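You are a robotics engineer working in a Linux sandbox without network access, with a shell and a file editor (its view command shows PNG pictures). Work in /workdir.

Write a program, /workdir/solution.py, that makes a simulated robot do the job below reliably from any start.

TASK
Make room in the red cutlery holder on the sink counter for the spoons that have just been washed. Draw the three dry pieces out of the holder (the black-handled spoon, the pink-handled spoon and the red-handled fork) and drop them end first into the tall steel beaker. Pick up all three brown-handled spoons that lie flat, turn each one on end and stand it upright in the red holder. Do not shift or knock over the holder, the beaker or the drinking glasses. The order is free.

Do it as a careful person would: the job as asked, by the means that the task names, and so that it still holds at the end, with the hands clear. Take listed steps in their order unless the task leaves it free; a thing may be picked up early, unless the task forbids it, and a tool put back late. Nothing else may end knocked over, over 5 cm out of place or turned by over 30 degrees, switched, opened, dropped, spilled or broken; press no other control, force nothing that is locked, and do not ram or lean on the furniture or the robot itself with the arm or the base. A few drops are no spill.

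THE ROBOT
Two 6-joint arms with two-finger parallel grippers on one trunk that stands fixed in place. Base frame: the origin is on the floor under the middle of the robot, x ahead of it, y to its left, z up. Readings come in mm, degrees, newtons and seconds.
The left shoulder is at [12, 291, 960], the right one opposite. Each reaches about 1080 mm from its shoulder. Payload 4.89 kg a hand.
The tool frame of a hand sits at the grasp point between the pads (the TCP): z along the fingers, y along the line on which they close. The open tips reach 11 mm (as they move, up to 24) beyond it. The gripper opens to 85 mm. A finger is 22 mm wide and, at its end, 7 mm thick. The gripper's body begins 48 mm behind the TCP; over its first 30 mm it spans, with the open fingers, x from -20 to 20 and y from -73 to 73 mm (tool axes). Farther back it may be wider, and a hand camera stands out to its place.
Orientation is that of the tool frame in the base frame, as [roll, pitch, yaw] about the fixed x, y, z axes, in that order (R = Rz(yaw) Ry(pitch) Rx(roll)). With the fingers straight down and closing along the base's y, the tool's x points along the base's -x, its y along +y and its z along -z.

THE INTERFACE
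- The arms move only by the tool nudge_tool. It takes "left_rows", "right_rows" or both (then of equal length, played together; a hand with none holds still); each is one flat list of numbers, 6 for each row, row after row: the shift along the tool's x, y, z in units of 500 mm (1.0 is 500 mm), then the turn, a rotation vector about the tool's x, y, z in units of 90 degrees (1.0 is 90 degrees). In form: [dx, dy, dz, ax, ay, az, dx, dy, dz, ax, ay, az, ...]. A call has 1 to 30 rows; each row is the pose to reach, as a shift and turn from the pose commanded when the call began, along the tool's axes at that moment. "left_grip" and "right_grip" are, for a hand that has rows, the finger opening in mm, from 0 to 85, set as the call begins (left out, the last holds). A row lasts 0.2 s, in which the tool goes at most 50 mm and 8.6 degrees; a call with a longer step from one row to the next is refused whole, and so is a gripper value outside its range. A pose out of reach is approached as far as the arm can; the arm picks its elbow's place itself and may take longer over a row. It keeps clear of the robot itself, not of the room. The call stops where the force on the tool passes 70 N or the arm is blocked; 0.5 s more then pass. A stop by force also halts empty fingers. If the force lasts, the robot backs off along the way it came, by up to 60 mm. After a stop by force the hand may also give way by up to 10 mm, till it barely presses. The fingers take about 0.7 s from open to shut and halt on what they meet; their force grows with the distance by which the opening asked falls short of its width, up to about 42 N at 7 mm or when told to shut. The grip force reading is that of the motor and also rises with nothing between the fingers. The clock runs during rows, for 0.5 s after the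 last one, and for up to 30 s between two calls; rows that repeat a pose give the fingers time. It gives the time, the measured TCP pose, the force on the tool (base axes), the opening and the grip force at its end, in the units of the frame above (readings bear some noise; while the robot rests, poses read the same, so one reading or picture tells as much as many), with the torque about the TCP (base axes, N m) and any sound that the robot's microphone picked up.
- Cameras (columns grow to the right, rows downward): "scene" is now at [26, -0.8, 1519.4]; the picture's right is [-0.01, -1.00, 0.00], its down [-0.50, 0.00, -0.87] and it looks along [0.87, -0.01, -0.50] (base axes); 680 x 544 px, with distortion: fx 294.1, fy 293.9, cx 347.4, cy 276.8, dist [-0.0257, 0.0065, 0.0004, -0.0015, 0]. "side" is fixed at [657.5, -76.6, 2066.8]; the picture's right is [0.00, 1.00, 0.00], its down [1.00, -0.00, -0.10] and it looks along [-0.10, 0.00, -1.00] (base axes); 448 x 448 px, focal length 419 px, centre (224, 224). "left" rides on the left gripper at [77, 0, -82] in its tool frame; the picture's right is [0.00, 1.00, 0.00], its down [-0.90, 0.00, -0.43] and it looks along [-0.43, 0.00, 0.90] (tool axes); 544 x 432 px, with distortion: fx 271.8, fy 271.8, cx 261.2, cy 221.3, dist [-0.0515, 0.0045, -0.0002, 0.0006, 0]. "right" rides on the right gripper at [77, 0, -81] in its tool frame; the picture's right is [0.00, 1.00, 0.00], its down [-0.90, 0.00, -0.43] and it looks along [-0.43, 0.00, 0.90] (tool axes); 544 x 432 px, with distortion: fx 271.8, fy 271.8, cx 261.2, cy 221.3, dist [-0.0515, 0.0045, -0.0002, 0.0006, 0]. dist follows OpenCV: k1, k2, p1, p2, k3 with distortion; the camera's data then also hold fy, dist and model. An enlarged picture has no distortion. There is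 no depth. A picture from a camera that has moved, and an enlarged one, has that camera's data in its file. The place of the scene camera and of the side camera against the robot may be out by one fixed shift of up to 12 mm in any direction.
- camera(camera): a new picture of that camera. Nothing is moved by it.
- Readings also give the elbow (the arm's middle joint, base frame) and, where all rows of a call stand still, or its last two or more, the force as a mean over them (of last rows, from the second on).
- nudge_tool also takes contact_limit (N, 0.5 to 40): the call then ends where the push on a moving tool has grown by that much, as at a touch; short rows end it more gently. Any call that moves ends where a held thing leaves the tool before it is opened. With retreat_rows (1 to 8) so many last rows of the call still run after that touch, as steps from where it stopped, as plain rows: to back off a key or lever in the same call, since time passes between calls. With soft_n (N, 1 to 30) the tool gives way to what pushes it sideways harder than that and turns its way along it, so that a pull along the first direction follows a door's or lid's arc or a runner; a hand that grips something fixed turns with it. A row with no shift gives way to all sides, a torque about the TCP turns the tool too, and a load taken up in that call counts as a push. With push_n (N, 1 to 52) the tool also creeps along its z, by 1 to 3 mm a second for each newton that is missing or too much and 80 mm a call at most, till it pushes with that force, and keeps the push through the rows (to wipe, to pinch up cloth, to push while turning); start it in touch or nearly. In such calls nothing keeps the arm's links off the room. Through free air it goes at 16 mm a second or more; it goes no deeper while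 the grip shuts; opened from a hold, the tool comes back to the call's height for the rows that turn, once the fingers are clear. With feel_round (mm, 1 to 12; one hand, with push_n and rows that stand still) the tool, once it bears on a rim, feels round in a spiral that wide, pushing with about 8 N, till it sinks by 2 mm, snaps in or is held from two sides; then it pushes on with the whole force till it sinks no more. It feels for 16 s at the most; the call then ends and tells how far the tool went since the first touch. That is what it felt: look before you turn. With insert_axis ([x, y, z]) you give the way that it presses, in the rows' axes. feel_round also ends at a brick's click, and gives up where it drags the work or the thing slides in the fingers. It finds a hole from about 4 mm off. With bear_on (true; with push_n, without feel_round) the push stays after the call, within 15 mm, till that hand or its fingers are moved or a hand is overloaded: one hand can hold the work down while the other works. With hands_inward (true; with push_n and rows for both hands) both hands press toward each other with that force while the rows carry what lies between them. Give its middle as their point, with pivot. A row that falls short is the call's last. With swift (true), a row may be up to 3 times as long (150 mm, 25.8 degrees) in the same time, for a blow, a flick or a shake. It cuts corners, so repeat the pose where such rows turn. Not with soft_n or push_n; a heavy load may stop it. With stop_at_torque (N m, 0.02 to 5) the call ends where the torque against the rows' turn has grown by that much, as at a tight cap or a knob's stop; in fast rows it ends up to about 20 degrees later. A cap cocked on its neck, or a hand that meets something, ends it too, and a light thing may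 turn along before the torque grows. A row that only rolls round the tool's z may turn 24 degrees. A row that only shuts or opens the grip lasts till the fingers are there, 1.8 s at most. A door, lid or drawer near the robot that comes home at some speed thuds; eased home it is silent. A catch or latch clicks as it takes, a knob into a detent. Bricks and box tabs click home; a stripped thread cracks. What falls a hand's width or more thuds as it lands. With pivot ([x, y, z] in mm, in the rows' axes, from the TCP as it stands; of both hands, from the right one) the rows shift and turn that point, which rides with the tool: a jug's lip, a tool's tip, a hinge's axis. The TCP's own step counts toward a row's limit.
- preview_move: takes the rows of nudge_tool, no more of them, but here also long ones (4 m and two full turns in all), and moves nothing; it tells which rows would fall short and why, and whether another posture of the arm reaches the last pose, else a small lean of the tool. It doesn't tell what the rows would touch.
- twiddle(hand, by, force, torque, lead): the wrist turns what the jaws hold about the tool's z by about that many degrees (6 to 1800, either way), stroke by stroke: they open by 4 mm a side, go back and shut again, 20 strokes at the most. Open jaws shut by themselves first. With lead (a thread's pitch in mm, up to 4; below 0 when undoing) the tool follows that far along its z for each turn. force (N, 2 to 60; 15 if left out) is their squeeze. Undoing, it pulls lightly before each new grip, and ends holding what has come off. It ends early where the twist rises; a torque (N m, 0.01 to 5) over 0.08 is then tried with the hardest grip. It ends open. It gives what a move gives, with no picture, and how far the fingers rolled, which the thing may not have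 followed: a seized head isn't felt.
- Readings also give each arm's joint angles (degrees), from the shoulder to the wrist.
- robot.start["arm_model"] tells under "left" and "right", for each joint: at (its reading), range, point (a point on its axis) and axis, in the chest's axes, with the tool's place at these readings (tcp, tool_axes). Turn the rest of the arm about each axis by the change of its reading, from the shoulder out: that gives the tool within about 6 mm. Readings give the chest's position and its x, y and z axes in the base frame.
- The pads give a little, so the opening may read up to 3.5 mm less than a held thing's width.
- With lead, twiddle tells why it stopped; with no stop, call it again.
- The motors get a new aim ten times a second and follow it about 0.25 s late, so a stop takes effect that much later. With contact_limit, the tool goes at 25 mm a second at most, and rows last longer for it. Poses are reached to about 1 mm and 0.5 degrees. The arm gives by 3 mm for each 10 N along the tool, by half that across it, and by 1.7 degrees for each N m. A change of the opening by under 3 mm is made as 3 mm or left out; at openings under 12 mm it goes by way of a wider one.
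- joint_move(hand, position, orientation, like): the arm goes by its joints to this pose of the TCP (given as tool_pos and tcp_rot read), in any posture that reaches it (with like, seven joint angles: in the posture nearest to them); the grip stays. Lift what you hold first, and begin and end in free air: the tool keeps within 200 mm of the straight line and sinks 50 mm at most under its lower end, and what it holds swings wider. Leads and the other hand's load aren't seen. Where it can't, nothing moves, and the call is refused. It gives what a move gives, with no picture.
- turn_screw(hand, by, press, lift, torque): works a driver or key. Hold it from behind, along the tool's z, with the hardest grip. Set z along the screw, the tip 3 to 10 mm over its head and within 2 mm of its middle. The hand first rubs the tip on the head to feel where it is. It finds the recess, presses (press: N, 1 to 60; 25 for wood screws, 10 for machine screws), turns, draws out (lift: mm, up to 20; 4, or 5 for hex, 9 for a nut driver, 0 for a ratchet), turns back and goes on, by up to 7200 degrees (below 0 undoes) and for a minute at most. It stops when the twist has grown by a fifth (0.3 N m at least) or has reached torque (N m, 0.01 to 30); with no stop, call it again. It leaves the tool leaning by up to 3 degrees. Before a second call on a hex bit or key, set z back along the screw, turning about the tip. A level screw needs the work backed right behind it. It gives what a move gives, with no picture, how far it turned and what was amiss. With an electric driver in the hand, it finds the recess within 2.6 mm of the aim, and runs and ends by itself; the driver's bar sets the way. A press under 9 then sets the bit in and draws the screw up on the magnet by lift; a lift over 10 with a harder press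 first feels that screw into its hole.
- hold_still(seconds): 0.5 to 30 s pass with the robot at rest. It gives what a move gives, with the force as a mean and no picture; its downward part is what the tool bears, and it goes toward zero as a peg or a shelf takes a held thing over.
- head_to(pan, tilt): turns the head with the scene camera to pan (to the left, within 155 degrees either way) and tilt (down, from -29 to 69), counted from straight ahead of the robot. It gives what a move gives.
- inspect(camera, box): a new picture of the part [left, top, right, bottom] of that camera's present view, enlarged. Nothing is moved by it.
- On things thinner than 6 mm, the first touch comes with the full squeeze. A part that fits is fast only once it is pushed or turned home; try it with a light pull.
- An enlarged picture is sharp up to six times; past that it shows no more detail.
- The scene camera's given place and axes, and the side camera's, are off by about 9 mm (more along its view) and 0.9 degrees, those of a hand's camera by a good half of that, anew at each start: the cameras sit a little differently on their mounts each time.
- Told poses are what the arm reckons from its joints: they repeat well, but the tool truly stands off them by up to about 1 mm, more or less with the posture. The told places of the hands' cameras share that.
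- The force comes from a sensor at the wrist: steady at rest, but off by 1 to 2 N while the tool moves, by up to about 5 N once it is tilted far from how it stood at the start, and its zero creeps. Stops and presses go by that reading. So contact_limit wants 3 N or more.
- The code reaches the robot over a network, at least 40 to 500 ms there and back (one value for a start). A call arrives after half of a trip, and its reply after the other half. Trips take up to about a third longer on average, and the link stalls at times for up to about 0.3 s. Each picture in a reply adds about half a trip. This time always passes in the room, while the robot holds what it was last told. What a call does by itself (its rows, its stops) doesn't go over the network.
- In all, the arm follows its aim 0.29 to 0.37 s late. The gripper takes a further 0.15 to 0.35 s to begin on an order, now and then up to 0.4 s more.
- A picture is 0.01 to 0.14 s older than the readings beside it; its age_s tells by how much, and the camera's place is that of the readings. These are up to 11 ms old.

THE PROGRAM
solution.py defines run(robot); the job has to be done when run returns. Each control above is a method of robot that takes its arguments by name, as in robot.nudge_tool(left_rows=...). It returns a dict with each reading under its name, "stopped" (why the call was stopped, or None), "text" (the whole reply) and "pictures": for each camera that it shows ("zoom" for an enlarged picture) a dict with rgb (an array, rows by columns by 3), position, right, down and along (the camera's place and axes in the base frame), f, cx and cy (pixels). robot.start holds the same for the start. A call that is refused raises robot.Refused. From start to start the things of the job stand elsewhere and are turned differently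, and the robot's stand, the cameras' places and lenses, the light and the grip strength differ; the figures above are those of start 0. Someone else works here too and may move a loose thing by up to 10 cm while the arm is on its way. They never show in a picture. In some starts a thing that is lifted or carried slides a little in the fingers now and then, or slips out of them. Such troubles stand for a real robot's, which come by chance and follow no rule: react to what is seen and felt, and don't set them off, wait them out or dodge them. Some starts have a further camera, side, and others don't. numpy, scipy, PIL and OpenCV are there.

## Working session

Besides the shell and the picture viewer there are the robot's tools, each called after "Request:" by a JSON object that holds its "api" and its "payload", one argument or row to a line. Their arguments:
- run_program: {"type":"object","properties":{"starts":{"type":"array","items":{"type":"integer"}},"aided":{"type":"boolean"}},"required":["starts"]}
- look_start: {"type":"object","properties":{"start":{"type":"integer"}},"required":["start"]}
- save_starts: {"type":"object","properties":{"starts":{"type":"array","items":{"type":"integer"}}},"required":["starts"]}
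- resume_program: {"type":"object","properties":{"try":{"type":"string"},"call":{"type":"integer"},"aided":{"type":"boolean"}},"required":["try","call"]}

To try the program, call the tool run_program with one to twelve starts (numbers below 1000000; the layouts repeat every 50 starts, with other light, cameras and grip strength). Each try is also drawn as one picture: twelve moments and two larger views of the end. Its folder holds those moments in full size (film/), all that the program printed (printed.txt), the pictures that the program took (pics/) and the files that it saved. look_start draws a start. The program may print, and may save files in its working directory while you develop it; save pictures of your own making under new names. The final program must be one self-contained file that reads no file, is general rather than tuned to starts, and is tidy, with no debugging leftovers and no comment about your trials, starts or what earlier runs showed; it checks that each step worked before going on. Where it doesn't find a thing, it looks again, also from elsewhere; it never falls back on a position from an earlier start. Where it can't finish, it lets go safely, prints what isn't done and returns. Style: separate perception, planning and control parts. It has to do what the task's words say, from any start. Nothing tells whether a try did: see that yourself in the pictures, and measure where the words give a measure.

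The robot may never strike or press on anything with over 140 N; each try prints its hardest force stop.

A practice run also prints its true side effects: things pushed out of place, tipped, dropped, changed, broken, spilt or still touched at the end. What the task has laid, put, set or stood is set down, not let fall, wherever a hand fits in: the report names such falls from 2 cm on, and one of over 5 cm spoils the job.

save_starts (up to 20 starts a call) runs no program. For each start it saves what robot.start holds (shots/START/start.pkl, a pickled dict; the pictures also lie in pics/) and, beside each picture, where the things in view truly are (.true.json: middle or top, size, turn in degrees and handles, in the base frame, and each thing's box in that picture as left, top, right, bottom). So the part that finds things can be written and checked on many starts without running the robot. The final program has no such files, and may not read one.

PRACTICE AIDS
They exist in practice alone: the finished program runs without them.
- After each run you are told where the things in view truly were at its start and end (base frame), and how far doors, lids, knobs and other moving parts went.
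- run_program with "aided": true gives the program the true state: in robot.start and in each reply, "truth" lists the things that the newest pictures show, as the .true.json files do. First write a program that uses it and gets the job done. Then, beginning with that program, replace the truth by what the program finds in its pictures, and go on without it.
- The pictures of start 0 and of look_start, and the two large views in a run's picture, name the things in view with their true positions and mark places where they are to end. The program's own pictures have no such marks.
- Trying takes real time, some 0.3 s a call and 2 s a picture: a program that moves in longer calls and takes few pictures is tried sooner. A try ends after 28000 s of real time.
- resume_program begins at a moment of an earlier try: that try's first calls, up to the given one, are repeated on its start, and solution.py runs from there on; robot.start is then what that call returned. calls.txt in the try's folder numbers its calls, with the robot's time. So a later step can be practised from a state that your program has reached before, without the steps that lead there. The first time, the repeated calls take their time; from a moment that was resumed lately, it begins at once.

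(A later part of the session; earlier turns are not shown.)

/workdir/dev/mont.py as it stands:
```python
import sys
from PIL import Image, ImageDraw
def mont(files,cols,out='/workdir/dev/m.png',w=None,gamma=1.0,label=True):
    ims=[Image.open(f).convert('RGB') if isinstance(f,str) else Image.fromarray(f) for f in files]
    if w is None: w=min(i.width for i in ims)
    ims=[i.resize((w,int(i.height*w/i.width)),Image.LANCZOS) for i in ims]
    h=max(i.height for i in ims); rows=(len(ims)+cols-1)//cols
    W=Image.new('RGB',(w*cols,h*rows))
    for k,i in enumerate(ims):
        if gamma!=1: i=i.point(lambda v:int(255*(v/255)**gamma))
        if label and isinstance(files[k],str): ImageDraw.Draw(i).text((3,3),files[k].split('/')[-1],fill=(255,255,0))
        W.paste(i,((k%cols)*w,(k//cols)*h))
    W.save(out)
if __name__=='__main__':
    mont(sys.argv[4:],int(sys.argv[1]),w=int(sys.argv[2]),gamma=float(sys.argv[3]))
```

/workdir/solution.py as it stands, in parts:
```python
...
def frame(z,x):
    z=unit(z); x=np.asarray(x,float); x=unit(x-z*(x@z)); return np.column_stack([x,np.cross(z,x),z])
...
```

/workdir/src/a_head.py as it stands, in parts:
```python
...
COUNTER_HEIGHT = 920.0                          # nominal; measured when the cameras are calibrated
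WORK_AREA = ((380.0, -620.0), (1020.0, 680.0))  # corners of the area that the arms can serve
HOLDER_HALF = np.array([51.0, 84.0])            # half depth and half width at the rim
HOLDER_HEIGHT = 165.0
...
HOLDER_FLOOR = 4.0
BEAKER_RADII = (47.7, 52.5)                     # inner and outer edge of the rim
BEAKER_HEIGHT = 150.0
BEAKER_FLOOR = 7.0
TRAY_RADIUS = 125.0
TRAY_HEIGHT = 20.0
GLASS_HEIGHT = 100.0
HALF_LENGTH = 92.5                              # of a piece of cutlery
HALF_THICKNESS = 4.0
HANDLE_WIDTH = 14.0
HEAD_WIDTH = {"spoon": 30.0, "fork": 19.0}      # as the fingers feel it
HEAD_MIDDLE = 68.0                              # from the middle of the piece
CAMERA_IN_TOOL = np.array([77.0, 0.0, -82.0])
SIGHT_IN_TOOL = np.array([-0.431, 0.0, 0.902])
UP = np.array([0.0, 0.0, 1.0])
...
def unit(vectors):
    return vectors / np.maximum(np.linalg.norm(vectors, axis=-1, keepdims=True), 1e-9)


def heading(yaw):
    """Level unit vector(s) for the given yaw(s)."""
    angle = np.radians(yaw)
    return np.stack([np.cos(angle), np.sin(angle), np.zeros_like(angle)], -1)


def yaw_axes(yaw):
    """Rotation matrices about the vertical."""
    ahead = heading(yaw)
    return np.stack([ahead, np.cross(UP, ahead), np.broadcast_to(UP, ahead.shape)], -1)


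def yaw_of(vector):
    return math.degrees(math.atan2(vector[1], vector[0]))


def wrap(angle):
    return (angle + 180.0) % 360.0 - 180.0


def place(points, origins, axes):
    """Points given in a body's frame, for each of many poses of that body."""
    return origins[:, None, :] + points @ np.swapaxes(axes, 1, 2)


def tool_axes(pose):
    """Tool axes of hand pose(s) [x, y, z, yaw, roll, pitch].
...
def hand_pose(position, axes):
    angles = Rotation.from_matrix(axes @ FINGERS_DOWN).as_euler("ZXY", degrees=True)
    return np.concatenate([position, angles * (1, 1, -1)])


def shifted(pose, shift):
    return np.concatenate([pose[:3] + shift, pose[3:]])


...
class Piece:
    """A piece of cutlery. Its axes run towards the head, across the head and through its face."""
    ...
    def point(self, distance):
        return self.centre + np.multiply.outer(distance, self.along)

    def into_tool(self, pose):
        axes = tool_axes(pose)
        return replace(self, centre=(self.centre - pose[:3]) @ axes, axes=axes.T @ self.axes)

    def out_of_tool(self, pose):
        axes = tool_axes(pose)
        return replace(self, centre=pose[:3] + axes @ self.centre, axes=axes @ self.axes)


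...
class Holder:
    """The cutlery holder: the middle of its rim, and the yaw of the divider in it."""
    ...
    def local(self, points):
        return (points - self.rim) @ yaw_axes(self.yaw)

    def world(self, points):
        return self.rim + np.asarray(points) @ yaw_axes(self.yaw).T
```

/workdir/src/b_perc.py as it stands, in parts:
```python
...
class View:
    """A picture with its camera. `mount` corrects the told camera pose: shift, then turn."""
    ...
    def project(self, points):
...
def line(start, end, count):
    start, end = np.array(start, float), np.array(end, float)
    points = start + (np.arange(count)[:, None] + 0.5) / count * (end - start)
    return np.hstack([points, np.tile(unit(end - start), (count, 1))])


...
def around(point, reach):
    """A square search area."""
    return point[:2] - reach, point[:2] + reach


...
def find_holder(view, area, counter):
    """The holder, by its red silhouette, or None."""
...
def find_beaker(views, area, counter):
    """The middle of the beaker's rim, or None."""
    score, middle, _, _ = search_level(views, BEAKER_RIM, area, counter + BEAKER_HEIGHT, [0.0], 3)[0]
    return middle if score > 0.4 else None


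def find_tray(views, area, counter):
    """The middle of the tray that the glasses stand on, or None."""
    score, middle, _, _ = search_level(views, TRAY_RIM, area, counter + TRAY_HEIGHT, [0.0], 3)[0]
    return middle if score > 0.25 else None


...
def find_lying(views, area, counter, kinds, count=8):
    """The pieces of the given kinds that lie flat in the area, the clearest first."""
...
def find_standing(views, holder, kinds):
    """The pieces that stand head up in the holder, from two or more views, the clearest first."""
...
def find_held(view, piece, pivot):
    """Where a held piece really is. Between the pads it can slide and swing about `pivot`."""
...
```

```bash
cd /workdir; cat > src/c_plan.py <<'E'
# ==================================================================================================
# Planning
# ==================================================================================================

PAD_HALF_WIDTH = 11.0
ROUTE_MARGIN = 15.0     # clearance on the way
CLOSE_MARGIN = 4.0      # clearance of the hand's body and the arm while the fingers are at work
HOVER = 45.0            # height from which the fingers come down on a lying piece
ENTRY_HEIGHT = 22.0     # of a carried piece's foot over a container's rim
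HAND_BODY = np.array([  # spheres [x, y, z, radius] in the tool frame
    [78, 0, -88, 24], [81, 0, -105, 28], [50, 0, -118, 16], [-44, 0, -108, 26],
    [0, 0, -80, 28], [0, 48, -75, 27], [0, -48, -75, 27],
    [0, 0, -125, 42], [0, 0, -165, 42], [0, 0, -205, 44], [0, 0, -242, 48], [0, 0, -270, 48]], float)


def finger_reach(opening):
    """How far the tips reach beyond the TCP; the fingers swing on 57 mm links."""
    return 24.0 - 0.925 * (57.0 - math.sqrt(57.0 ** 2 - (opening / 2 - 5) ** 2))


def finger_spheres(opening, load=None):
    """Spheres around the fingers and around the piece they hold, in the tool frame."""
    tip = finger_reach(opening)
    spheres = [[0, side * (opening / 2 + out), tip - back, radius] for side in (-1, 1)
               for out, back, radius in ((2, 9, 13), (5, 26, 13), (12, 48, 18))]
    if load:
        spheres += [[*point, 10] for point in load.point(np.linspace(-85, 85, 10))]
    return np.array(spheres, float)


def box_distance(points, low, high):
    outside = np.maximum(np.subtract(low, points), np.subtract(points, high))
    return np.linalg.norm(np.maximum(outside, 0), axis=-1) + np.minimum(outside.max(-1), 0)


def column_distance(points, middle, radius, bottom, top):
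    spread = np.linalg.norm(points[..., :2] - middle[:2], axis=-1)
    return box_distance(np.stack([spread, points[..., 2]], -1), (-radius, bottom), (radius, top))


def rest_pose(side):
    return np.array([340.0, side * 440.0, 1310.0, 180.0, 0.0, 0.0])


@dataclass
class Scene:
    """What is known of the counter and the things on it."""
    counter: float = COUNTER_HEIGHT
    holder: Holder = None
    beaker: np.ndarray = None
    tray: np.ndarray = None
    lying: list = field(default_factory=list)
    free_spots: list = field(default_factory=list)  # places where pieces were found lying

    def distance(self, points):
        """Distance to the nearest obstacle. All beyond the job's own things counts as one."""
        rim, far = self.holder.rim, 5000.0
        spots = np.array([rim, self.beaker, *self.free_spots, *(p.centre for p in self.lying)])
        back, left = spots[:, :2].max(0) + (115, 200)
        right = min(spots[:, 1].min() - 130, -480)
        overhang = (*(HOLDER_HALF + 3), 26)
        distances = [
            points[..., 2] - self.counter,
            box_distance(self.holder.local(points), (*-HOLDER_HALF - 3, -far), overhang),
            column_distance(points, self.beaker, BEAKER_RADII[1] + 6, 0, self.beaker[2] + 42),
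            box_distance(points, (back, -far, 0), (far, far, self.counter + 300)),
            box_distance(points, (rim[0] - 100, left, 0), (far, far, self.counter + 450)),
            box_distance(points, (-far, -far, 0), (far, right, self.counter + 230))]
        if self.tray is not None:
            distances += [
                column_distance(points, self.tray, TRAY_RADIUS, 0, self.counter + TRAY_HEIGHT),
                column_distance(points, self.tray, TRAY_RADIUS - 15, 0, self.counter + GLASS_HEIGHT)]
        return np.min(distances, 0)


class Arm:
    """Reach, joint limits and collision-free routes of one arm, with its elbow up."""

    def __init__(self, model, chest, side, scene):
        base, shoulder, _, elbow, wrist, bend, flange = np.array(model["point"]) + chest
        hinge, bend_axis, tool_axis = np.array(model["axis"])[[1, 5, 6]]
        self.side, self.scene, self.base, self.ranges = side, scene, base, model["range"]
        self.upper = np.linalg.norm(np.cross(elbow - shoulder, hinge))
        self.fore = np.linalg.norm(np.cross(wrist - elbow, hinge))
        self.offset = (bend - base) @ hinge
        self.crank = abs((flange - bend) @ bend_axis)
        self.tool = abs((np.add(model["tcp"], chest) - bend) @ tool_axis)

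    def solve(self, poses):
        """Per pose: is it in reach, the arm's azimuth, the last joint, spheres around the links."""
        axes = tool_axes(poses)
        fingers = axes[:, :, 2]
        centre = poses[:, :3] - self.tool * fingers
        out = centre - self.base
        radius = np.maximum(np.linalg.norm(out[:, :2], axis=1), abs(self.offset) + 1)
        azimuth = np.degrees(np.arctan2(out[:, 1], out[:, 0]) - np.arcsin(self.offset / radius))
        radial, hinge = heading(azimuth), heading(azimuth + 90)
        crank = unit(np.cross(fingers, hinge))
        bend = centre - self.crank * crank
        wrist = bend - self.offset * hinge
        span = np.linalg.norm(wrist - self.base, axis=1)
        forward = ((wrist - self.base) * radial).sum(1)
        rise = np.arctan2(wrist[:, 2] - self.base[2], forward) + np.arccos(np.clip(
            (self.upper ** 2 + span ** 2 - self.fore ** 2) / (2 * self.upper * span), -1, 1))
        elbow = self.base + self.upper * (np.cos(rise)[:, None] * radial + np.sin(rise)[:, None] * UP)
        flexion = np.degrees(np.arccos(np.clip(
            (span ** 2 - self.upper ** 2 - self.fore ** 2) / (2 * self.upper * self.fore), -1, 1)))
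        nod = 90 + flexion + np.degrees(np.arctan2(crank[:, 2], (crank * radial).sum(1)) - rise)
        roll = np.degrees(np.arctan2((crank * axes[:, :, 1]).sum(1), -(crank * axes[:, :, 0]).sum(1)))
        fine = ((flexion > 22) & (flexion < self.ranges[3][1] - 18) & (forward > 170)
                & (nod > self.ranges[4][0] + 5) & (nod < self.ranges[4][1] - 5)
                & (np.abs((fingers * hinge).sum(1)) < 0.88) & (np.abs(roll) < self.ranges[6][1] - 3)
                & (centre[:, 0] > 260))
        links = [(elbow + share * (wrist - elbow), 46) for share in np.linspace(0.15, 1, 8)]
        links += [(elbow + share * self.offset * hinge, 68) for share in (0, 0.6, 1.1)]
        links += [(wrist + share * (bend - wrist), 48) for share in (-0.2, 0.5, 1)]
        links += [(bend + share * (centre - bend), 48) for share in (-0.25, 0.5)]
        spheres = np.stack([np.column_stack([at, np.full(len(at), size)]) for at, size in links], 1)
        return fine, azimuth, roll, spheres

    def clearance(self, poses, fingers=None):
        """Free space around the arm along a run of poses; -inf from where it can't follow them."""
        fine, _, roll, links = self.solve(poses)
        fine[1:] &= np.abs(np.diff(roll)) < 90
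        parts = HAND_BODY if fingers is None else np.vstack([HAND_BODY, fingers])
        points = np.hstack([links[..., :3], place(parts[:, :3], poses[:, :3], tool_axes(poses))])
        resting = rest_pose(-self.side)
        distance = np.minimum(self.scene.distance(points),
                              column_distance(points, resting, 170, resting[2] - 20, 5000))
        return np.where(fine, (distance - np.append(links[0, :, 3], parts[:, 3])).min(1), -np.inf)

    def can_pass(self, start, goal):
        """Whether the arm and the hand's body have room on a straight working move."""
        return self.clearance(between(start, nearest_turn(goal, start), 20, 5)).min() > CLOSE_MARGIN

    def can_wait(self, pose, fingers):
        return self.clearance(pose[None], fingers)[0] > ROUTE_MARGIN

    def unwound(self, pose):
        """The pose with its yaw counted from the wrist's stop, which faces away from the shoulder."""
        azimuth = self.solve(pose[None])[1][0]
        return np.array([*pose[:3], azimuth + (pose[3] - azimuth) % 360, *pose[4:]])

    def route(self, start, goal, fingers):
        """Corner poses of the shortest free way through a small roadmap, or None."""
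        start, goal = self.unwound(start), self.unwound(goal)
        front = self.scene.holder.rim[0] - 220
        spots = [start[:2], goal[:2], *((front, self.side * y) for y in (0, 160, 320))]
        heights = [start[2], goal[2], *(self.scene.counter + np.array([150, 270, 380, 440]))]
        turns = [start[3:], goal[3:], (start[3], 0, 0), (goal[3], 0, 0)]
        vias = [self.unwound(np.array([*spot, height, *turn]))
                for spot, height, turn in itertools.product(spots, heights, turns)]
        nodes = [start, goal] + [via for via in vias if self.can_wait(via, fingers)]
        room = [min(ROUTE_MARGIN, self.clearance(node[None], fingers)[0] - 2) for node in nodes]
        if room[1] < -ROUTE_MARGIN:
            return None
        queue, reached = [(0.0, 0.0, (0,))], set()
        while queue:
            _, cost, path = heapq.heappop(queue)
            here = path[-1]
            if here in reached:
                continue
            if len(path) > 1:
                way = between(nodes[path[-2]], nodes[here], 15, 4)
                needed = max(min(room[here], room[path[-2]]), -ROUTE_MARGIN)
                if self.clearance(way, fingers)[1:].min() < needed:
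                    continue
            if here == 1:
                return [nodes[k] for k in path]
            reached.add(here)
            for k in set(range(len(nodes))) - reached:
                total = cost + effort(nodes[here], nodes[k]) + 30
                heapq.heappush(queue, (total + effort(nodes[k], goal), total, path + (k,)))
        return None


def effort(start, goal):
    return float(np.linalg.norm((goal - start) * (1, 1, 1, 3, 3, 3)))


def nearest_turn(pose, reference):
    return np.concatenate([pose[:3], reference[3:] + wrap(pose[3:] - reference[3:])])


def between(start, goal, step, turn):
    """Evenly spaced poses from start to goal, both included."""
    change = goal - start
    count = max(np.linalg.norm(change[:3]) / step, np.linalg.norm(change[3:]) / turn, 1)
    return np.linspace(start, goal, math.ceil(count) + 1)


def pose_with(tool_point, point, turn):
    """The pose with the given angles that brings a point of the tool to a point of the room."""
    pose = np.array([0.0, 0.0, 0.0, *turn])
    return shifted(pose, point - tool_axes(pose) @ tool_point)


def overhead_views(arm, target, current, fingers):
    """Poses from which the hand's camera looks down on a target, the handiest first."""
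    options = []
    for yaw, pitch, distance in itertools.product(range(0, 360, 30), (25, 5, 45), (230, 290, 360)):
        aim = CAMERA_IN_TOOL + distance * SIGHT_IN_TOOL + (0.12 * distance, 0, 0)
        pose = pose_with(aim, target, (yaw, 0, pitch))
        if arm.can_wait(pose, fingers):
            travel = effort(arm.unwound(current), arm.unwound(pose))
            options.append((travel + 8 * distance + 20 * abs(pitch - 25), pose))
    return [pose for _, pose in sorted(options, key=lambda option: option[0])]


def holder_views(arm, holder, elevation, bearing, fingers):
    """Poses from which the hand's camera looks into the holder from its front."""
    for distance, pitch, skew in itertools.product((210, 260, 330), (56, 48, 64), (0, 15, 30)):
        slope = math.radians(elevation)
        eye = holder.rim + distance * (math.sin(slope) * UP
                                       - math.cos(slope) * heading(holder.yaw + bearing))
        pose = pose_with(CAMERA_IN_TOOL, eye, (holder.yaw + arm.side * skew, 0, pitch))
        if arm.can_wait(pose, fingers):
            yield pose


def hanging_pose(load, foot, yaw, lean=0.0):
    """The pose at which the held piece stands on `foot`, leaning away from the hand."""
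    slant = math.degrees(math.atan2(-load.along[2], load.along[0]))
    return pose_with(load.point(-HALF_LENGTH), foot, (yaw, 0.0, 90 - slant - lean))


def as_gripped(piece, pose):
    """The piece in the tool frame, once the pads have centred it and turned it into line."""
    held = piece.into_tool(pose)
    along = unit(held.along * (1, 0, 1))
    across = np.array([0.0, -1.0, 0.0])
    if abs(held.axes[1, 1]) < 0.6:
        across = np.cross(along, across)
    return replace(held, centre=held.centre * (1, 0, 1),
                   axes=np.column_stack([along, across, np.cross(along, across)]))


@dataclass
class Grip:
    """How to take a piece: the poses before, at and after closing, and the finger openings."""
    before: np.ndarray
    at: np.ndarray
    after: np.ndarray
    opening: float
    width: float


def standing_grips(arm, piece, holder):
    """Ways to take a piece by the end that stands out of the holder and to draw it out."""
    sides = [(piece.axes[:, 1], HEAD_WIDTH[piece.kind], 9), (piece.axes[:, 2], 2 * HALF_THICKNESS, 18)]
    sides.sort(key=lambda side: -abs(side[0] @ heading(holder.yaw + 90)))
    compartment = np.sign(holder.local(piece.centre)[1]) * HOLDER_HALF[1] / 2
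    for (closing, width, play), skew, pitch in itertools.product(
            sides, (0, 7, 14, 21, 28), (52, 45, 59, 38, 66)):
        closing = closing * np.sign(closing @ heading(holder.yaw + 90))
        roll = np.clip(math.degrees(math.asin(closing[2])), -8, 8)
        yaw = yaw_of(closing) - 90 + arm.side * skew
        level = holder.rim[2] + 1.5 + abs(math.sin(math.radians(roll))) * ((width + play) / 2 + 7)
        spot = piece.point((level - piece.centre[2]) / piece.along[2]) + 2 * heading(yaw)
        at = pose_with((-PAD_HALF_WIDTH, 0, finger_reach(width)), spot, (yaw, roll, pitch))
        before = shifted(at, 42 * UP - 22 * heading(yaw))
        after = hanging_pose(as_gripped(piece, at), holder.world((-5, compartment, ENTRY_HEIGHT)),
                             yaw + arm.side * 10)
        if arm.can_pass(before, at) and arm.can_pass(at, after):
            yield Grip(before, at, after, width + play, width)


def next_to_draw(pieces, holder):
    """The piece nearest the hand: no other one leans on it."""
    return min(pieces, key=lambda piece: holder.local(piece.point(HEAD_MIDDLE - 20))[0])


def lying_grip(arm, piece, station, width, yaw, tilt):
    """The grip across a lying piece at a distance from its middle, or None if there is no room."""
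    scene, opening = arm.scene, width + 16
    spot = np.append(piece.point(station)[:2], scene.counter)
    at = pose_with((np.sign(tilt) * PAD_HALF_WIDTH, 0, finger_reach(opening)), spot, (yaw, 0, -tilt))
    above = shifted(at, HOVER * UP)
    tips = spot + np.outer((-1, 1), piece.axes[:, 1]) * (opening / 2 + 4)
    if (arm.can_pass(above, at) and arm.clearance(above[None], finger_spheres(opening))[0] > 3
            and spacing(tips, scene.lying) > 4):
        return Grip(above, at, above, opening, width)
    return None


def spacing(points, pieces):
    """The least level distance from the points to the edge of any of the lying pieces."""
    stations = np.linspace(-88, 80, 22)
    half_widths = np.where(stations > 45, 18.0, 7.0)
    return min(((np.linalg.norm(points[:, None, :2] - piece.point(stations)[:, :2], axis=-1)
                 - half_widths).min() for piece in pieces), default=np.inf)


def head_grip(arm, piece):
    """A grip on a lying piece's head, slanted so that the hand clears a container's rim later."""
    grips = (lying_grip(arm, piece, HALF_LENGTH - depth, HEAD_WIDTH[piece.kind],
                        yaw_of(piece.along), tilt) for tilt, depth in ((32, 18), (24, 14)))
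    return next(filter(None, grips), None)


def turning_plan(arm, piece):
    """How to lay a piece down anew, by its handle, so that its head can be gripped.

    Gives the grip, the grip at the new place and the piece as it will lie there, or None.
    """
    scene = arm.scene
    inner = scene.holder.world((-180, 0, 0))
    targets = [piece.centre] + [piece.centre + share * (spot - piece.centre) * (1, 1, 0)
                                for spot in (inner, *scene.free_spots) for share in (0.3, 0.6, 1)]
    options = sorted(itertools.product(targets, range(-180, 181, 30)),
                     key=lambda option: 2 * np.linalg.norm(option[0] - piece.centre) + abs(option[1]))
    for centre, turn in options:
        moved = replace(piece, centre=centre, axes=yaw_axes(float(turn)) @ piece.axes)
        spine = moved.point(np.linspace(-HALF_LENGTH, HALF_LENGTH, 12))
        if (turn == 0 or spacing(spine, scene.lying) < 30
                or scene.distance(spine + 25 * UP).min() < 25):
            continue
        nearby = [replace(moved, centre=centre + 12 * moved.along, axes=yaw_axes(skew) @ moved.axes)
                  for skew in (0.0, -8.0, 8.0)]
        if not all(head_grip(arm, variant) for variant in nearby):
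            continue
        for yaw in yaw_of(piece.along) + np.array([180.0, 0.0]):
            take = lying_grip(arm, piece, -16, HANDLE_WIDTH, yaw, 0)
            put = lying_grip(arm, moved, -16, HANDLE_WIDTH, yaw + turn, 0)
            if take and put and abs(arm.unwound(put.at)[3] - arm.unwound(take.at)[3] - turn) < 1:
                return take, put, moved
    return None


def insertions(arm, load, entry, feet, yaws):
    """Pairs of poses that lower the held piece from over `entry` to one of (foot, lean)."""
    for yaw, (foot, lean) in itertools.product(yaws, feet):
        above, down = hanging_pose(load, entry, yaw), hanging_pose(load, foot, yaw, lean)
        if arm.can_pass(above, down) and arm.can_pass(down, withdrawn(down)):
            yield above, down


def withdrawn(pose):
    """Where the open hand goes after letting go of a standing piece."""
    return shifted(pose, 55 * UP - 35 * heading(pose[3]))


def holder_insertions(arm, load, holder, taken):
    """Ways to stand the held spoon in the holder; `taken` are the feet of those already in it."""
    for side in sorted((arm.side, -arm.side), key=lambda s: sum(s * foot[1] > 0 for foot in taken)):
        others = [foot[0] for foot in taken if side * foot[1] > 0]
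        across = side * (HOLDER_HALF[1] / 2 - 1)
        feet = []
        for lean in (6, 10, 14):
            depth = 33 - 18 * len(others) - 2 * HALF_LENGTH * math.sin(math.radians(lean))
            depth = max(min([depth] + [other - 22 for other in others]), -32)
            feet.append((holder.world((depth, across, HOLDER_FLOOR - HOLDER_HEIGHT)), lean))
        yield from insertions(arm, load, holder.world((-5, across, ENTRY_HEIGHT)), feet,
                              holder.yaw + arm.side * np.array([0, 8, 16, 24, -8]))


def beaker_insertions(arm, load, beaker, count):
    """Ways to put the held piece into the beaker, beside the `count` that are in it."""
    spot = ((12, -14), (12, 14), (-10, 0))[count % 3]
    for yaw in arm.side * np.array([30.0, 15, 45, 0, 60, 75, -15, -30]):
        offset = yaw_axes(yaw) @ (*spot, BEAKER_FLOOR - BEAKER_HEIGHT)
        yield from insertions(arm, load, beaker + ENTRY_HEIGHT * UP - 4 * heading(yaw),
                              [(beaker + offset, 4)], [yaw])


E
cat > src/d_ctrl.py <<'E'
# ==================================================================================================
# Control
# ==================================================================================================

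class Setback(Exception):
    """A step did not work out; the job goes on from a fresh look."""


class Hand:
    """One arm with its gripper and camera."""

    def __init__(self, robot, name, scene):
        self.robot, self.name = robot, name
        self.side = 1 if name == "left" else -1
        self.arm = Arm(robot.start["arm_model"][name], robot.start["chest position"], self.side, scene)
        self.readings = robot.start
        self.mount = None
        self.load = None        # the held piece, in the tool frame
        self.load_width = 0.0

    @property
    def pose(self):
        turn = Rotation.from_euler("xyz", self.readings[self.name + "_tcp_rot"], degrees=True)
        return hand_pose(self.readings[self.name + "_tool_pos"], turn.as_matrix())

    @property
    def opening(self):
        return self.readings[self.name + "_opening"]

    @property
    def fingers(self):
        return finger_spheres(min(self.opening, 85), self.load)

    def send(self, rows, opening=None, **options):
        options[self.name + "_rows"] = [float(value) for value in np.ravel(rows)]
        if opening is not None:
            options[self.name + "_grip"] = float(opening)
        try:
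            self.readings = self.robot.nudge_tool(**options)
        except self.robot.Refused as refusal:
            raise Setback(f"a move was refused: {refusal}") from refusal
        if self.load and self.opening < 0.4 * self.load_width:
            self.load = None
            raise Setback("the piece slipped out of the fingers")

    def play(self, poses, **options):
        """Go through the poses in one call. True unless the call was stopped."""
        start = self.pose
        axes = tool_axes(start)
        turns = Rotation.from_matrix(axes.T @ tool_axes(poses)).as_rotvec()
        for k in range(1, len(turns)):
            if np.linalg.norm(turns[k] - turns[k - 1]) > np.pi:
                turns[k] -= 2 * np.pi * unit(turns[k])
        self.send(np.hstack([(poses[:, :3] - start[:3]) @ axes / 500, np.degrees(turns) / 90]),
                  **options)
        return self.readings["stopped"] is None

    def follow(self, corners, step, turn, **options):
        poses = np.vstack([between(a, b, step, turn)[1:] for a, b in zip(corners, corners[1:])])
        for part in np.array_split(poses, math.ceil(len(poses) / 22)):
            if not self.play(part, **options):
                raise Setback(f"the {self.name} arm was stopped: {self.readings['stopped']}")
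            if effort(self.pose, nearest_turn(part[-1], self.pose)) > 12:
                raise Setback(f"the {self.name} arm fell short of its goal")

    def move(self, goal, step=30.0, **options):
        """Go straight to a pose nearby."""
        self.follow([self.pose, nearest_turn(goal, self.pose)], step, 5.0, **options)

    def feel(self, goal, step):
        """Go straight towards a pose until something is touched. True if it was."""
        poses = between(self.pose, nearest_turn(goal, self.pose), step, 2.0)[1:]
        return not all(self.play(part, contact_limit=4.0)
                       for part in np.array_split(poses, math.ceil(len(poses) / 30)))

    def travel(self, goals, opening=None):
        """Go round all obstacles to the first of the goals that there is a way to."""
        fingers = self.fingers
        if opening is not None:
            fingers = np.vstack([fingers, finger_spheres(opening)])
        for goal in itertools.islice(goals, 5):
            corners = self.arm.route(self.pose, goal, fingers)
            if corners:
                self.follow(corners, 34.0 if self.load else 42.0, 7.0, opening=opening)
                return
        raise Setback(f"the {self.name} arm has no free way")

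    def set_opening(self, opening):
        self.send(np.zeros(6), opening)

    def take(self, piece, grip):
        """Close on the piece and make sure that it is between the pads."""
        self.set_opening(0)
        if abs(self.opening - grip.width) > 4:
            felt = self.opening
            self.set_opening(grip.opening)
            self.move(grip.before)
            raise Setback(f"the fingers closed to {felt:.0f} mm instead of {grip.width:.0f} mm")
        self.load, self.load_width = as_gripped(piece, self.pose), grip.width

    def let_go(self):
        self.load = None
        self.set_opening(self.load_width + 10)

    def rest(self):
        goal = rest_pose(self.side)
        if effort(self.pose, nearest_turn(goal, self.pose)) > 20:
            self.travel([goal])

    def look(self, points=None):
        """A picture from the hand's camera, enlarged to the given points if there are any."""
        if points is None:
            return View(self.robot.camera(camera=self.name)["pictures"][self.name], self.mount)
        axes = tool_axes(self.pose)
        lens = dict(self.robot.start["pictures"][self.name], right=axes[:, 1],
                    along=axes @ SIGHT_IN_TOOL, down=np.cross(axes @ SIGHT_IN_TOOL, axes[:, 1]),
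                    position=self.pose[:3] + axes @ CAMERA_IN_TOOL)
        return View(enlarge(self.robot, self.name, View(lens), points), self.mount)


def enlarge(robot, camera, view, points):
    """An enlarged picture of the part of a camera's view that holds the points."""
    pixels = view.project(points)
    share = np.clip((np.ptp(pixels, axis=0) / view.size).max(), 0.2, 1.0)
    size = np.floor(share * view.size)
    low = np.clip((pixels.min(0) + pixels.max(0) - size) / 2, 0, view.size - size)
    box = [int(value) for value in (*low, *(low + size))]
    return robot.inspect(camera=camera, box=box)["pictures"]["zoom"]


def block(middle, half):
    """The corners of a box."""
    return middle + np.array(list(itertools.product((-1, 1), repeat=3))) * half


def first(options, what):
    option = next(iter(options), None)
    if option is None:
        raise Setback(f"there is no room to {what}")
    return option


class Job:
    """The steps of the job and their order."""

    def __init__(self, robot):
        self.robot = robot
        self.scene = Scene()
        self.left, self.right = (Hand(robot, name, self.scene) for name in ("left", "right"))
        self.dry = ["spoon", "spoon", "fork"]   # not yet in the beaker
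        self.stood = []                         # feet of the washed spoons, in the holder's frame

    # --- Looking ---

    def survey(self):
        """Find the things on the counter with the head's camera."""
        scene = self.scene
        self.robot.head_to(pan=0, tilt=43)
        whole = View(self.robot.camera(camera="scene")["pictures"]["scene"])
        scene.holder = scene.holder or find_holder(whole, WORK_AREA, scene.counter)
        views = [View(enlarge(self.robot, "scene", whole, block(
            np.array([scene.holder.rim[0] - 90, scene.holder.rim[1] + y, scene.counter]),
            (260, 270, 0)))) for y in (-260, 260)]
        scene.beaker = find_beaker([whole] + views, WORK_AREA, scene.counter)
        scene.tray = find_tray([whole] + views, WORK_AREA, scene.counter)
        scene.lying = find_lying([whole] + views, WORK_AREA, scene.counter, ["spoon"])

    def calibrate(self, hand):
        side, pictures = hand.side, []
        for pose in ((520, side * 270, 1260, 180, 0, 25), (520, -side * 30, 1185, 180, 0, 25),
                     (450, -side * 20, 1185, 180, 0, -10), (560, 0, 1195, 180 - side * 75, 0, 25),
                     (520, side * 40, 1230, 180 - side * 155, 0, 52)):
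            hand.travel([np.array(pose, float)])
            pictures.append(self.robot.camera(camera=hand.name)["pictures"][hand.name])
        hand.mount, self.scene.counter = calibrate(pictures, self.scene.holder.world((-150, -100, 0)))

    def use(self, hand):
        (self.left if hand is self.right else self.right).rest()
        if hand.mount is None:
            self.calibrate(hand)

    def view_holder(self, hand, elevation, bearing):
        scene = self.scene
        hand.travel(holder_views(hand.arm, scene.holder, elevation, bearing, hand.fingers))
        view = hand.look(block(scene.holder.rim, (60, 95, 25)))
        scene.holder = find_holder(view, around(scene.holder.rim, 120), scene.counter)
        return view

    def view_beaker(self, hand):
        scene = self.scene
        hand.travel(overhead_views(hand.arm, scene.beaker, hand.pose, hand.fingers))
        scene.beaker = find_beaker([hand.look()], around(scene.beaker, 190), scene.counter)

    def view_lying(self, hand, piece):
        scene = self.scene
        found = find_lying([hand.look()], around(piece.centre, 220), scene.counter, [piece.kind], 4)
        found = [p for p in found if np.linalg.norm(p.centre - piece.centre) < 130]
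        if not found:
            raise Setback("a piece is no longer where it was seen")
        return min(found, key=lambda p: np.linalg.norm(p.centre - piece.centre))

    def view_load(self, hand):
        pose = hand.pose
        piece = hand.load.out_of_tool(pose)
        view = hand.look(np.vstack([block(piece.point(end), 22) for end in (-110, 75)]))
        pivot = pose[:3] + tool_axes(pose)[:, 2] * 18
        hand.load = find_held(view, piece, pivot).into_tool(pose)

    # --- Taking ---

    def draw(self, hand):
        views = [self.view_holder(hand, 32, 12), self.view_holder(hand, 50, -8)]
        pieces = find_standing(views, self.scene.holder, set(self.dry))
        if not pieces:
            raise Setback("nothing in the holder")
        piece = next_to_draw(pieces, self.scene.holder)
        grip = first(standing_grips(hand.arm, piece, self.scene.holder), "grip a standing piece")
        hand.travel([grip.before], grip.opening)
        hand.look()
        if hand.feel(grip.at, 4.0) and hand.pose[2] > grip.at[2] + 4:
            hand.move(grip.before)
            raise Setback("a finger met something on its way to a standing piece")
        hand.take(piece, grip)
        hand.follow([hand.pose, shifted(hand.pose, 12 * UP), nearest_turn(grip.after, hand.pose)],
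                    15, 3)

    def touch_down(self, hand, grip):
        hand.move(shifted(grip.at, 14 * UP))
        if hand.feel(shifted(grip.at, -3 * UP), 2.0):
            height = hand.pose[2] - grip.at[2]
            if height > 6:
                hand.move(grip.before)
                raise Setback("a finger met something above the counter")
            return height
        return 0.0

    def lift(self, hand, piece, grip):
        height = self.touch_down(hand, grip)
        closing = finger_reach(grip.width) - finger_reach(grip.opening)
        hand.move(shifted(grip.at, (height + closing + 0.2) * UP))
        level = self.scene.counter + height + HALF_THICKNESS
        hand.take(replace(piece, centre=np.append(piece.centre[:2], level)), grip)
        hand.move(grip.after, 15)

    def pick(self, hand, piece):
        scene = self.scene
        scene.lying.remove(piece)
        scene.free_spots.append(piece.centre)
        for _ in range(4):
            hand.travel(overhead_views(hand.arm, piece.centre, hand.pose, finger_spheres(85)), 85)
            piece = self.view_lying(hand, piece)
            grip = head_grip(hand.arm, piece)
            plan = None
            if grip is None:
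                plan = first([turning_plan(hand.arm, piece)], "take a lying piece")
                grip = plan[0]
            hand.set_opening(grip.opening)
            hand.travel([grip.before])
            again = self.view_lying(hand, piece)
            if np.linalg.norm(again.point(HEAD_MIDDLE) - piece.point(HEAD_MIDDLE)) > 8:
                piece = again
                continue
            self.lift(hand, piece, grip)
            if plan is None:
                return
            _, put, piece = plan
            hand.travel([put.before])
            hand.move(shifted(put.at, 14 * UP))
            hand.feel(shifted(put.at, -2 * UP), 2.0)
            hand.let_go()
            hand.move(put.after)
        raise Setback("a lying piece could not be taken")

    # --- Putting ---

    def lower(self, hand, above, down):
        hand.travel([above])
        hand.look()
        hand.feel(shifted(down, 12 * UP), 5.0)
        if hand.pose[2] - down[2] > 30:
            hand.move(above)
            raise Setback("the piece met something on its way down")
        hand.feel(shifted(down, -3 * UP), 2.0)
        hand.look()
        hand.let_go()
        hand.move(withdrawn(hand.pose), 20)
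        hand.look()

    def put_in_beaker(self, hand):
        scene, kind = self.scene, hand.load.kind
        self.view_load(hand)
        above, down = first(beaker_insertions(hand.arm, hand.load, scene.beaker, 3 - len(self.dry)),
                            "reach the beaker")
        hand.travel([above])
        self.view_load(hand)
        scene.beaker = find_beaker([hand.look()], around(scene.beaker, 190), scene.counter)
        above, down = first(beaker_insertions(hand.arm, hand.load, scene.beaker, 3 - len(self.dry)),
                            "reach the beaker")
        self.lower(hand, above, down)
        self.dry.remove(kind)

    def stand_in_holder(self, hand):
        scene = self.scene
        self.view_holder(hand, 42, 0)
        self.view_load(hand)
        above, down = first(holder_insertions(hand.arm, hand.load, scene.holder, self.stood),
                            "reach the holder")
        foot = scene.holder.local(hand.load.out_of_tool(down).point(-HALF_LENGTH))
        self.lower(hand, above, down)
        self.stood.append(foot)

    # --- The whole job ---

    def run(self):
        for hand in (self.left, self.right):
            hand.move(rest_pose(hand.side), 42)
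        self.survey()
        self.use(self.right)
        self.view_beaker(self.right)
        while self.dry:
            self.draw(self.right)
            self.put_in_beaker(self.right)
        while self.scene.lying:
            piece = min(self.scene.lying, key=lambda p: p.centre[1])
            hand = self.left if piece.centre[1] > 0 else self.right
            self.use(hand)
            self.pick(hand, piece)
            self.stand_in_holder(hand)
        self.view_holder(hand, 32, 12)
        self.view_holder(hand, 50, -8)
        hand.rest()


def run(robot):
    Job(robot).run()
E
cat > dev/wrap.py <<'E'


# ---- development wrapper ----
import pickle, copy, traceback, time as _time
np.set_printoptions(precision=1, suppress=True, linewidth=200)
LOG=[]; TRUTH={'now':[], 'all':{}, 'n':0}
def _getstate(self):
    d=dict(self.__dict__); d['edge_fields']={}; d['rgb']=cv2.imencode('.png',self.rgb)[1]; return d
_packed={}
def pack(o):
    if isinstance(o,View):
        if id(o) not in _packed: _packed[id(o)]=(o,('View',_getstate(o)))
        return _packed[id(o)][1]
    if isinstance(o,(Piece,Holder)): return (type(o).__name__,copy.deepcopy(o.__dict__))
    if isinstance(o,dict) and 'rgb' in o: return ('Pic',dict(o,rgb=cv2.imencode('.png',o['rgb'])[1]))
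    if isinstance(o,list): return [pack(x) for x in o]
    return o
def pcs(T): return [t for t in T if t['name'] in('spoon','fork')]
def show(t): return f"{t['name'][:4]}({t['centre'][0]:.0f},{t['centre'][1]:.0f},{t['centre'][2]:.0f} y{t['yaw']:.0f} t{t['tilt']} f{t['foot_top_z'][0]:.0f})"
class Proxy:
    def __init__(s,r): s.r=r; s.start=r.start; s.Refused=r.Refused; s.seen=set(); s.note(r.start)
    def note(s,r):
        if 'truth' in r and r.get('pictures'):
            TRUTH['now']=r['truth']; new=[]
            for t in r['truth']:
                if 'centre' in t and t['name'] in('spoon','fork','steel beaker','cutlery holder','glass tray'):
                    TRUTH['all'][t['name']]=t
                    if show(t) not in s.seen: s.seen.add(show(t)); new.append(show(t))
                elif t['name']=='cutlery holder': TRUTH['all'][t['name']]=dict(t,centre=t['top'])
            if new: print('     T',' '.join(new))
            for p in r['pictures'].values(): p['truth']=r['truth']
    def __getattr__(s,n):
        def call(**k):
            r=getattr(s.r,n)(**k); TRUTH['n']+=1
            if n=='nudge_tool':
                h='left' if 'left_rows' in k else 'right'
                R=Rotation.from_euler('xyz',r[h+'_tcp_rot'],degrees=True).as_matrix()
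                print(f"   #{TRUTH['n']} t{r['time']} {h[0]}",hand_pose(r[h+'_tool_pos'],R),'o',r[h+'_opening'],'F',r[h+'_contact_force'],'q7',r[h+'_joint angles'][6],(r['stopped'] or '')[:110],[l for l in r['text'].split('\n') if 'sound' in l or 'heard' in l] or '')
            elif r.get('pictures'):
                s.note(r)
                for c,p in r['pictures'].items(): p['call']=TRUTH['n']
            return r
        return call
_vi=View.__init__
def _init(self,picture,*a):
    _vi(self,picture,*a); self.truth=picture.get('truth',[]); self.call=picture.get('call')
View.__init__=_init
def true_piece(t):
    el=math.radians(t['tilt']); y=t['yaw']
    u=heading(y)*abs(math.cos(el))+UP*math.sin(el); b=np.cross(UP,heading(y))*(1 if t['tilt']<=90 else -1)
    return Piece(t['name'],np.array(t['centre']),np.stack([u,b,np.cross(u,b)],-1),1.0,True)
def vt(views): return list({show(t):t for v in views for t in pcs(v.truth)}.values())
def t_held(view,piece,pivot):
    T=pcs(view.truth); t=min(T,key=lambda t:np.linalg.norm(t['centre']-piece.centre))
    c=np.array(t['centre']); top=piece.point((pivot-piece.centre)@piece.along); b=piece.axes[:,1]; c=c-b*((c-piece.centre)@b); u=unit(top-c)
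    return replace(piece,centre=c,axes=np.stack([u,b,np.cross(u,b)],-1))
FAKE={'find_holder':lambda v,a,c,*r:Holder(np.array([*TRUTH['all']['cutlery holder']['centre'][:2],1085.]),TRUTH['all']['cutlery holder']['yaw']+90),
 'find_beaker':lambda v,a,c,*r:np.array([*TRUTH['all']['steel beaker']['centre'][:2],1070.]),
 'find_tray':lambda v,a,c:np.array([*TRUTH['all']['glass tray']['centre'][:2],940.]),
 'find_lying':lambda v,*a:[true_piece(t) for t in vt(v) if t['centre'][2]<945],
 'find_standing':lambda v,h,k:[true_piece(t) for t in vt(v) if (abs(h.local(np.array(t['centre']))[:2])<HOLDER_HALF).all()],
 'find_held':t_held}
def desc(o):
    if isinstance(o,Piece): return f"{o.kind}{'B' if o.brown else ''}{o.centre} y{yaw_of(o.along):.0f} e{math.degrees(math.asin(o.along[2])):.0f} s{o.score:.2f}"
    if isinstance(o,Holder): return f"{o.rim} y{o.yaw:.1f}"
    if isinstance(o,(list,tuple)): return '; '.join(desc(x) for x in o)
    return str(o)
def hook(name):
    real=globals()[name]
    def f(*a):
        args=pack(list(a))
        out=FAKE[name](*a) if name in USE_TRUTH else real(*a)
        LOG.append((name,TRUTH['n'],args,pack(out)))
        print('  ',name,desc(out),('was '+desc(a[1])) if name=='find_held' else '')
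        return out
    globals()[name]=f
for _n in [n for n in list(globals()) if n.startswith('find_') or n.endswith('_in_place') or n in('calibrate','refine_holder')]: hook(_n)
def trace(cls,name):
    real=getattr(cls,name)
    def f(self,*a,**k):
        print('>',name,*[x.name if isinstance(x,Hand) else desc(x) for x in a if isinstance(x,(Hand,Piece))])
        return real(self,*a,**k)
    setattr(cls,name,f)
for _n in('survey','draw','pick','put_in_beaker','stand_in_holder','lower','lift','recover'):
    if hasattr(Job,_n): trace(Job,_n)
_look=Hand.look
def look(self,*a):
    v=_look(self,*a); v.hand_pose=self.pose; v.hand_opening=self.opening; LOG.append(('look',TRUTH['n'],pack([v,self.load]),None)); return v
Hand.look=look
_run=run
def run(robot):
    import io,contextlib
    buf=io.StringIO()
    try:
        with contextlib.redirect_stdout(buf): _run(Proxy(robot))
    except Exception: buf.write(traceback.format_exc()[-600:].replace('\n  ','\n|'))
    pickle.dump(LOG,open('log.pkl','wb')); open('trace.txt','w').write(buf.getvalue())
    print('\n'.join(l for l in buf.getvalue().split('\n') if l and l[0] not in ' >')[-900:])
E
cat > dev/build.sh <<'E'
#!/bin/bash
# usage: build.sh final | dev [truth names]
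cd /workdir
cat src/a_head.py src/b_perc.py src/c_plan.py src/d_ctrl.py > solution.py
if [ "$1" != final ]; then echo "USE_TRUTH='$2'.split()" >> solution.py; cat dev/wrap.py >> solution.py; fi
python3 -c "import solution"
E
chmod +x dev/build.sh; dev/build.sh dev "find_holder find_beaker find_tray find_lying find_standing find_held"
```

```text
(no output)
```

Request:
{"api": "run_program", "payload": {
  "starts": [0],
  "aided": true
}}

```text
start 0: the program ran to its end; ended at 9 s after 6 calls; force stops 0; side effects: none; picture: runs/006_start0/film.png
truly, at the start (base frame, mm): spoon middle [791.0, 1.0, 1011.0], turned -1.0 degrees; steel beaker middle [633.0, -370.0, 995.0], turned -99.0 degrees; fork middle [823.0, 3.0, 1016.0], turned 0.0 degrees; spoon middle [804.0, 39.0, 1013.0], turned 16.0 degrees; spoon middle [721.0, 349.0, 927.0], turned -39.0 degrees; cutlery holder top [790.0, 20.0, 924.0], turned -90.0 degrees; spoon middle [580.0, 60.0, 924.0], turned 0.0 degrees; spoon middle [607.0, -29.0, 924.0], turned -168.0 degrees
truly, at the end (base frame, mm): spoon middle [791.0, 1.0, 1011.0], turned -1.0 degrees; steel beaker middle [633.0, -370.0, 995.0], turned -99.0 degrees; fork middle [823.0, 3.0, 1016.0], turned 0.0 degrees; spoon middle [804.0, 39.0, 1013.0], turned 16.0 degrees; spoon middle [721.0, 349.0, 927.0], turned -39.0 degrees; cutlery holder top [790.0, 20.0, 924.0], turned -90.0 degrees; spoon middle [580.0, 60.0, 924.0], turned 0.0 degrees; spoon middle [607.0, -29.0, 924.0], turned -168.0 degrees
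~~~~^^
|File "solution.py", line 1316, in f
|  return real(self,*a,**k)
|File "solution.py", line 1063, in survey
|  scene.tray = find_tray([whole] + views, WORK_AREA, scene.counter)
|               ~~~~~~~~~^^^^^^^^^^^^^^^^^^^^^^^^^^^^^^^^^^^^^^^^^^^
|File "solution.py", line 1306, in f
|  out=FAKE[name](*a) if name in USE_TRUTH else real(*a)
|      ~~~~~~~~~~^^^^
|File "solution.py", line 1293, in <lambda>
|  'find_tray':lambda v,a,c:np.array([*TRUTH['all']['glass tray']['centre'][:2],940.]),
|                                      ~~~~~~~~~~~~^^^^^^^^^^^^^^
KeyError: 'glass tray'
```

```bash
cd /workdir; python3 - <<'E'
s=open('dev/wrap.py').read()
s=s.replace("np.array([*TRUTH['all']['glass tray']['centre'][:2],940.])","np.array([*TRUTH['all']['cutlery holder']['centre'][:2],940.])+(40,-305,0)")
s=s.replace("            if new: print","            for t in r['truth']:\n                if t['name']=='fork' and 'cutlery holder' not in TRUTH['all']: TRUTH['all']['cutlery holder']={'centre':np.array(t['centre'])-(33,-17,0),'yaw':-90}\n            if new: print")
s=s.replace("traceback.format_exc()[-600:].replace('\\n  ','\\n|')","'\\n'.join(l.strip() for l in traceback.format_exc().split('\\n') if '~~' not in l and '^^' not in l and 'real(' not in l and ', in f' not in l)[-450:]")
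open('dev/wrap.py','w').write(s)
E
dev/build.sh dev "find_holder find_beaker find_tray find_lying find_standing find_held"
```

```text
(no output)
```

Request:
{"api": "run_program", "payload": {
  "starts": [0],
  "aided": true
}}

```text
start 0: the program ran to its end; ended at 9 s after 6 calls; force stops 0; side effects: none; picture: runs/007_start0/film.png
truly, at the start (base frame, mm): spoon middle [791.0, 1.0, 1011.0], turned -1.0 degrees; steel beaker middle [633.0, -370.0, 995.0], turned -99.0 degrees; fork middle [823.0, 3.0, 1016.0], turned 0.0 degrees; spoon middle [804.0, 39.0, 1013.0], turned 16.0 degrees; spoon middle [721.0, 349.0, 927.0], turned -39.0 degrees; cutlery holder top [790.0, 20.0, 924.0], turned -90.0 degrees; spoon middle [580.0, 60.0, 924.0], turned 0.0 degrees; spoon middle [607.0, -29.0, 924.0], turned -168.0 degrees
truly, at the end (base frame, mm): spoon middle [791.0, 1.0, 1011.0], turned -1.0 degrees; steel beaker middle [633.0, -370.0, 995.0], turned -99.0 degrees; fork middle [823.0, 3.0, 1016.0], turned 0.0 degrees; spoon middle [804.0, 39.0, 1013.0], turned 16.0 degrees; spoon middle [721.0, 349.0, 927.0], turned -39.0 degrees; cutlery holder top [790.0, 20.0, 924.0], turned -90.0 degrees; spoon middle [580.0, 60.0, 924.0], turned 0.0 degrees; spoon middle [607.0, -29.0, 924.0], turned -168.0 degrees
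contextlib.redirect_stdout(buf): _run(Proxy(robot))
File "solution.py", line 1233, in run
Job(robot).run()
File "solution.py", line 1216, in run
self.use(self.right)
File "solution.py", line 1078, in use
self.calibrate(hand)
File "solution.py", line 1071, in calibrate
hand.travel([np.array(pose, float)])
File "solution.py", line 984, in travel
raise Setback(f"the {self.name} arm has no free way")
<run_path>.Setback: the right arm has no free way
```

```bash
cd /workdir; cat > dev/lib.py <<'E'
import pickle,time,sys,json,glob,os
sys.path.insert(0,'/workdir/dev')
exec(''.join(open(f'/workdir/src/{n}.py').read() for n in('a_head','b_perc','c_plan','d_ctrl')))
from mont import mont
np.set_printoptions(precision=1,suppress=True,linewidth=200)
def things(s):
    th={}
    for f in glob.glob(f'/workdir/shots/{s}/pics/*.true.json'):
        for t in json.load(open(f))['things']:
            if 'centre' in t: th[(t['name'],tuple(t['centre']))]=t
    return list(th.values())
def true_piece(t):
    el=math.radians(t['tilt']); y=t['yaw']
    u=heading(y)*abs(math.cos(el))+UP*math.sin(el); b=np.cross(UP,heading(y))*(1 if t['tilt']<=90 else -1)
    return Piece(t['name'],np.array(t['centre']),np.stack([u,b,np.cross(u,b)],-1),1.0,True)
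def layout(s):
    T=things(s); d=pickle.load(open(f'/workdir/shots/{s}/start.pkl','rb'))
    f=[t for t in T if t['name']=='fork'][0]['centre']; H=np.array([f[0]-33,f[1]+17,1085.])
    sc=Scene(920.,Holder(H,0.),np.array([*[t for t in T if t['name']=='steel beaker'][0]['centre'][:2],1070.]),H+(40,-305,-145))
    P=[true_piece(t) for t in T if t['name'] in('spoon','fork')]
    sc.lying=[p for p in P if p.centre[2]<950]
    arms={n:Arm(d['arm_model'][n],d['chest position'],k,sc) for n,k in(('left',1),('right',-1))}
    return sc,arms,[p for p in P if p.centre[2]>950],d
def unpack(o):
    if isinstance(o,tuple) and len(o)==2 and isinstance(o[0],str) and o[0] in('View','Piece','Holder','Pic'):
        d=dict(o[1])
        if 'rgb' in d: d['rgb']=cv2.imdecode(d['rgb'],-1)
        if o[0]=='Pic': return d
        x=object.__new__(globals()[o[0]]); x.__dict__.update(d)
        if o[0]=='View': x.edge_fields={}
        return x
    if isinstance(o,list): return [unpack(x) for x in o]
    return o
def entries(run,*names):
    for name,n,a,out in pickle.load(open(run+'/log.pkl','rb')):
        if name in names: yield name,n,unpack(a),unpack(out)
E
cat > dev/t4.py <<'E'
from lib import *
sc,arms,st,d=layout(0)
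A=arms['right']; print(A.upper,A.fore,A.offset,A.crank,A.tool,A.base)
F=finger_spheres(85)
for n,A in arms.items():
  side=A.side
  for p in [rest_pose(side),(520, side * 270, 1260, 180, 0, 25), (520, -side * 30, 1185, 180, 0, 25),(450, -side * 20, 1185, 180, 0, -10), (560, 0, 1195, 180 - side * 75, 0, 25),(520, side * 40, 1230, 180 - side * 155, 0, 52),(700,-100,1280,350,0,70)]:
    p=np.array(p,float)[None]; print(p,A.solve(p)[:3],A.clearance(p,F))
E
cd dev; python3 t4.py
```

```text
425.0380985471819 391.98681625264743 133.9366 99.98349 242.01703000000003 [  60.  -419.8  960. ]
[[ 340.  440. 1310.  180.    0.    0.]] (array([False]), array([32.6]), array([32.6])) [-inf]
[[ 520.  270. 1260.  180.    0.   25.]] (array([ True]), array([-1.6]), array([-1.5])) [197.]
[[ 520.  -30. 1185.  180.    0.   25.]] (array([ True]), array([-28.]), array([-25.7])) [175.3]
[[ 450.  -20. 1185.  180.    0.  -10.]] (array([ True]), array([-37.9]), array([-37.4])) [189.7]
[[ 560.    0. 1195.  105.    0.   25.]] (array([ True]), array([-34.1]), array([38.1])) [143.6]
[[ 520.   40. 1230.   25.    0.   52.]] (array([ True]), array([-43.8]), array([122.2])) [172.3]
[[ 700. -100. 1280.  350.    0.   70.]] (array([ True]), array([-37.]), array([170.1])) [157.4]
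[[ 340. -440. 1310.  180.    0.    0.]] (array([False]), array([-32.6]), array([-32.6])) [-inf]
[[ 520. -270. 1260.  180.    0.   25.]] (array([ True]), array([1.6]), array([1.5])) [148.3]
[[ 520.   30. 1185.  180.    0.   25.]] (array([ True]), array([27.9]), array([25.7])) [175.3]
[[ 450.   20. 1185.  180.    0.  -10.]] (array([ True]), array([37.8]), array([37.4])) [189.7]
[[ 560.    0. 1195.  255.    0.   25.]] (array([ True]), array([34.1]), array([-38.1])) [143.6]
[[ 520.  -40. 1230.  335.    0.   52.]] (array([ True]), array([43.8]), array([-122.3])) [172.3]
[[ 700. -100. 1280.  350.    0.   70.]] (array([ True]), array([26.7]), array([-165.7])) [157.4]
```

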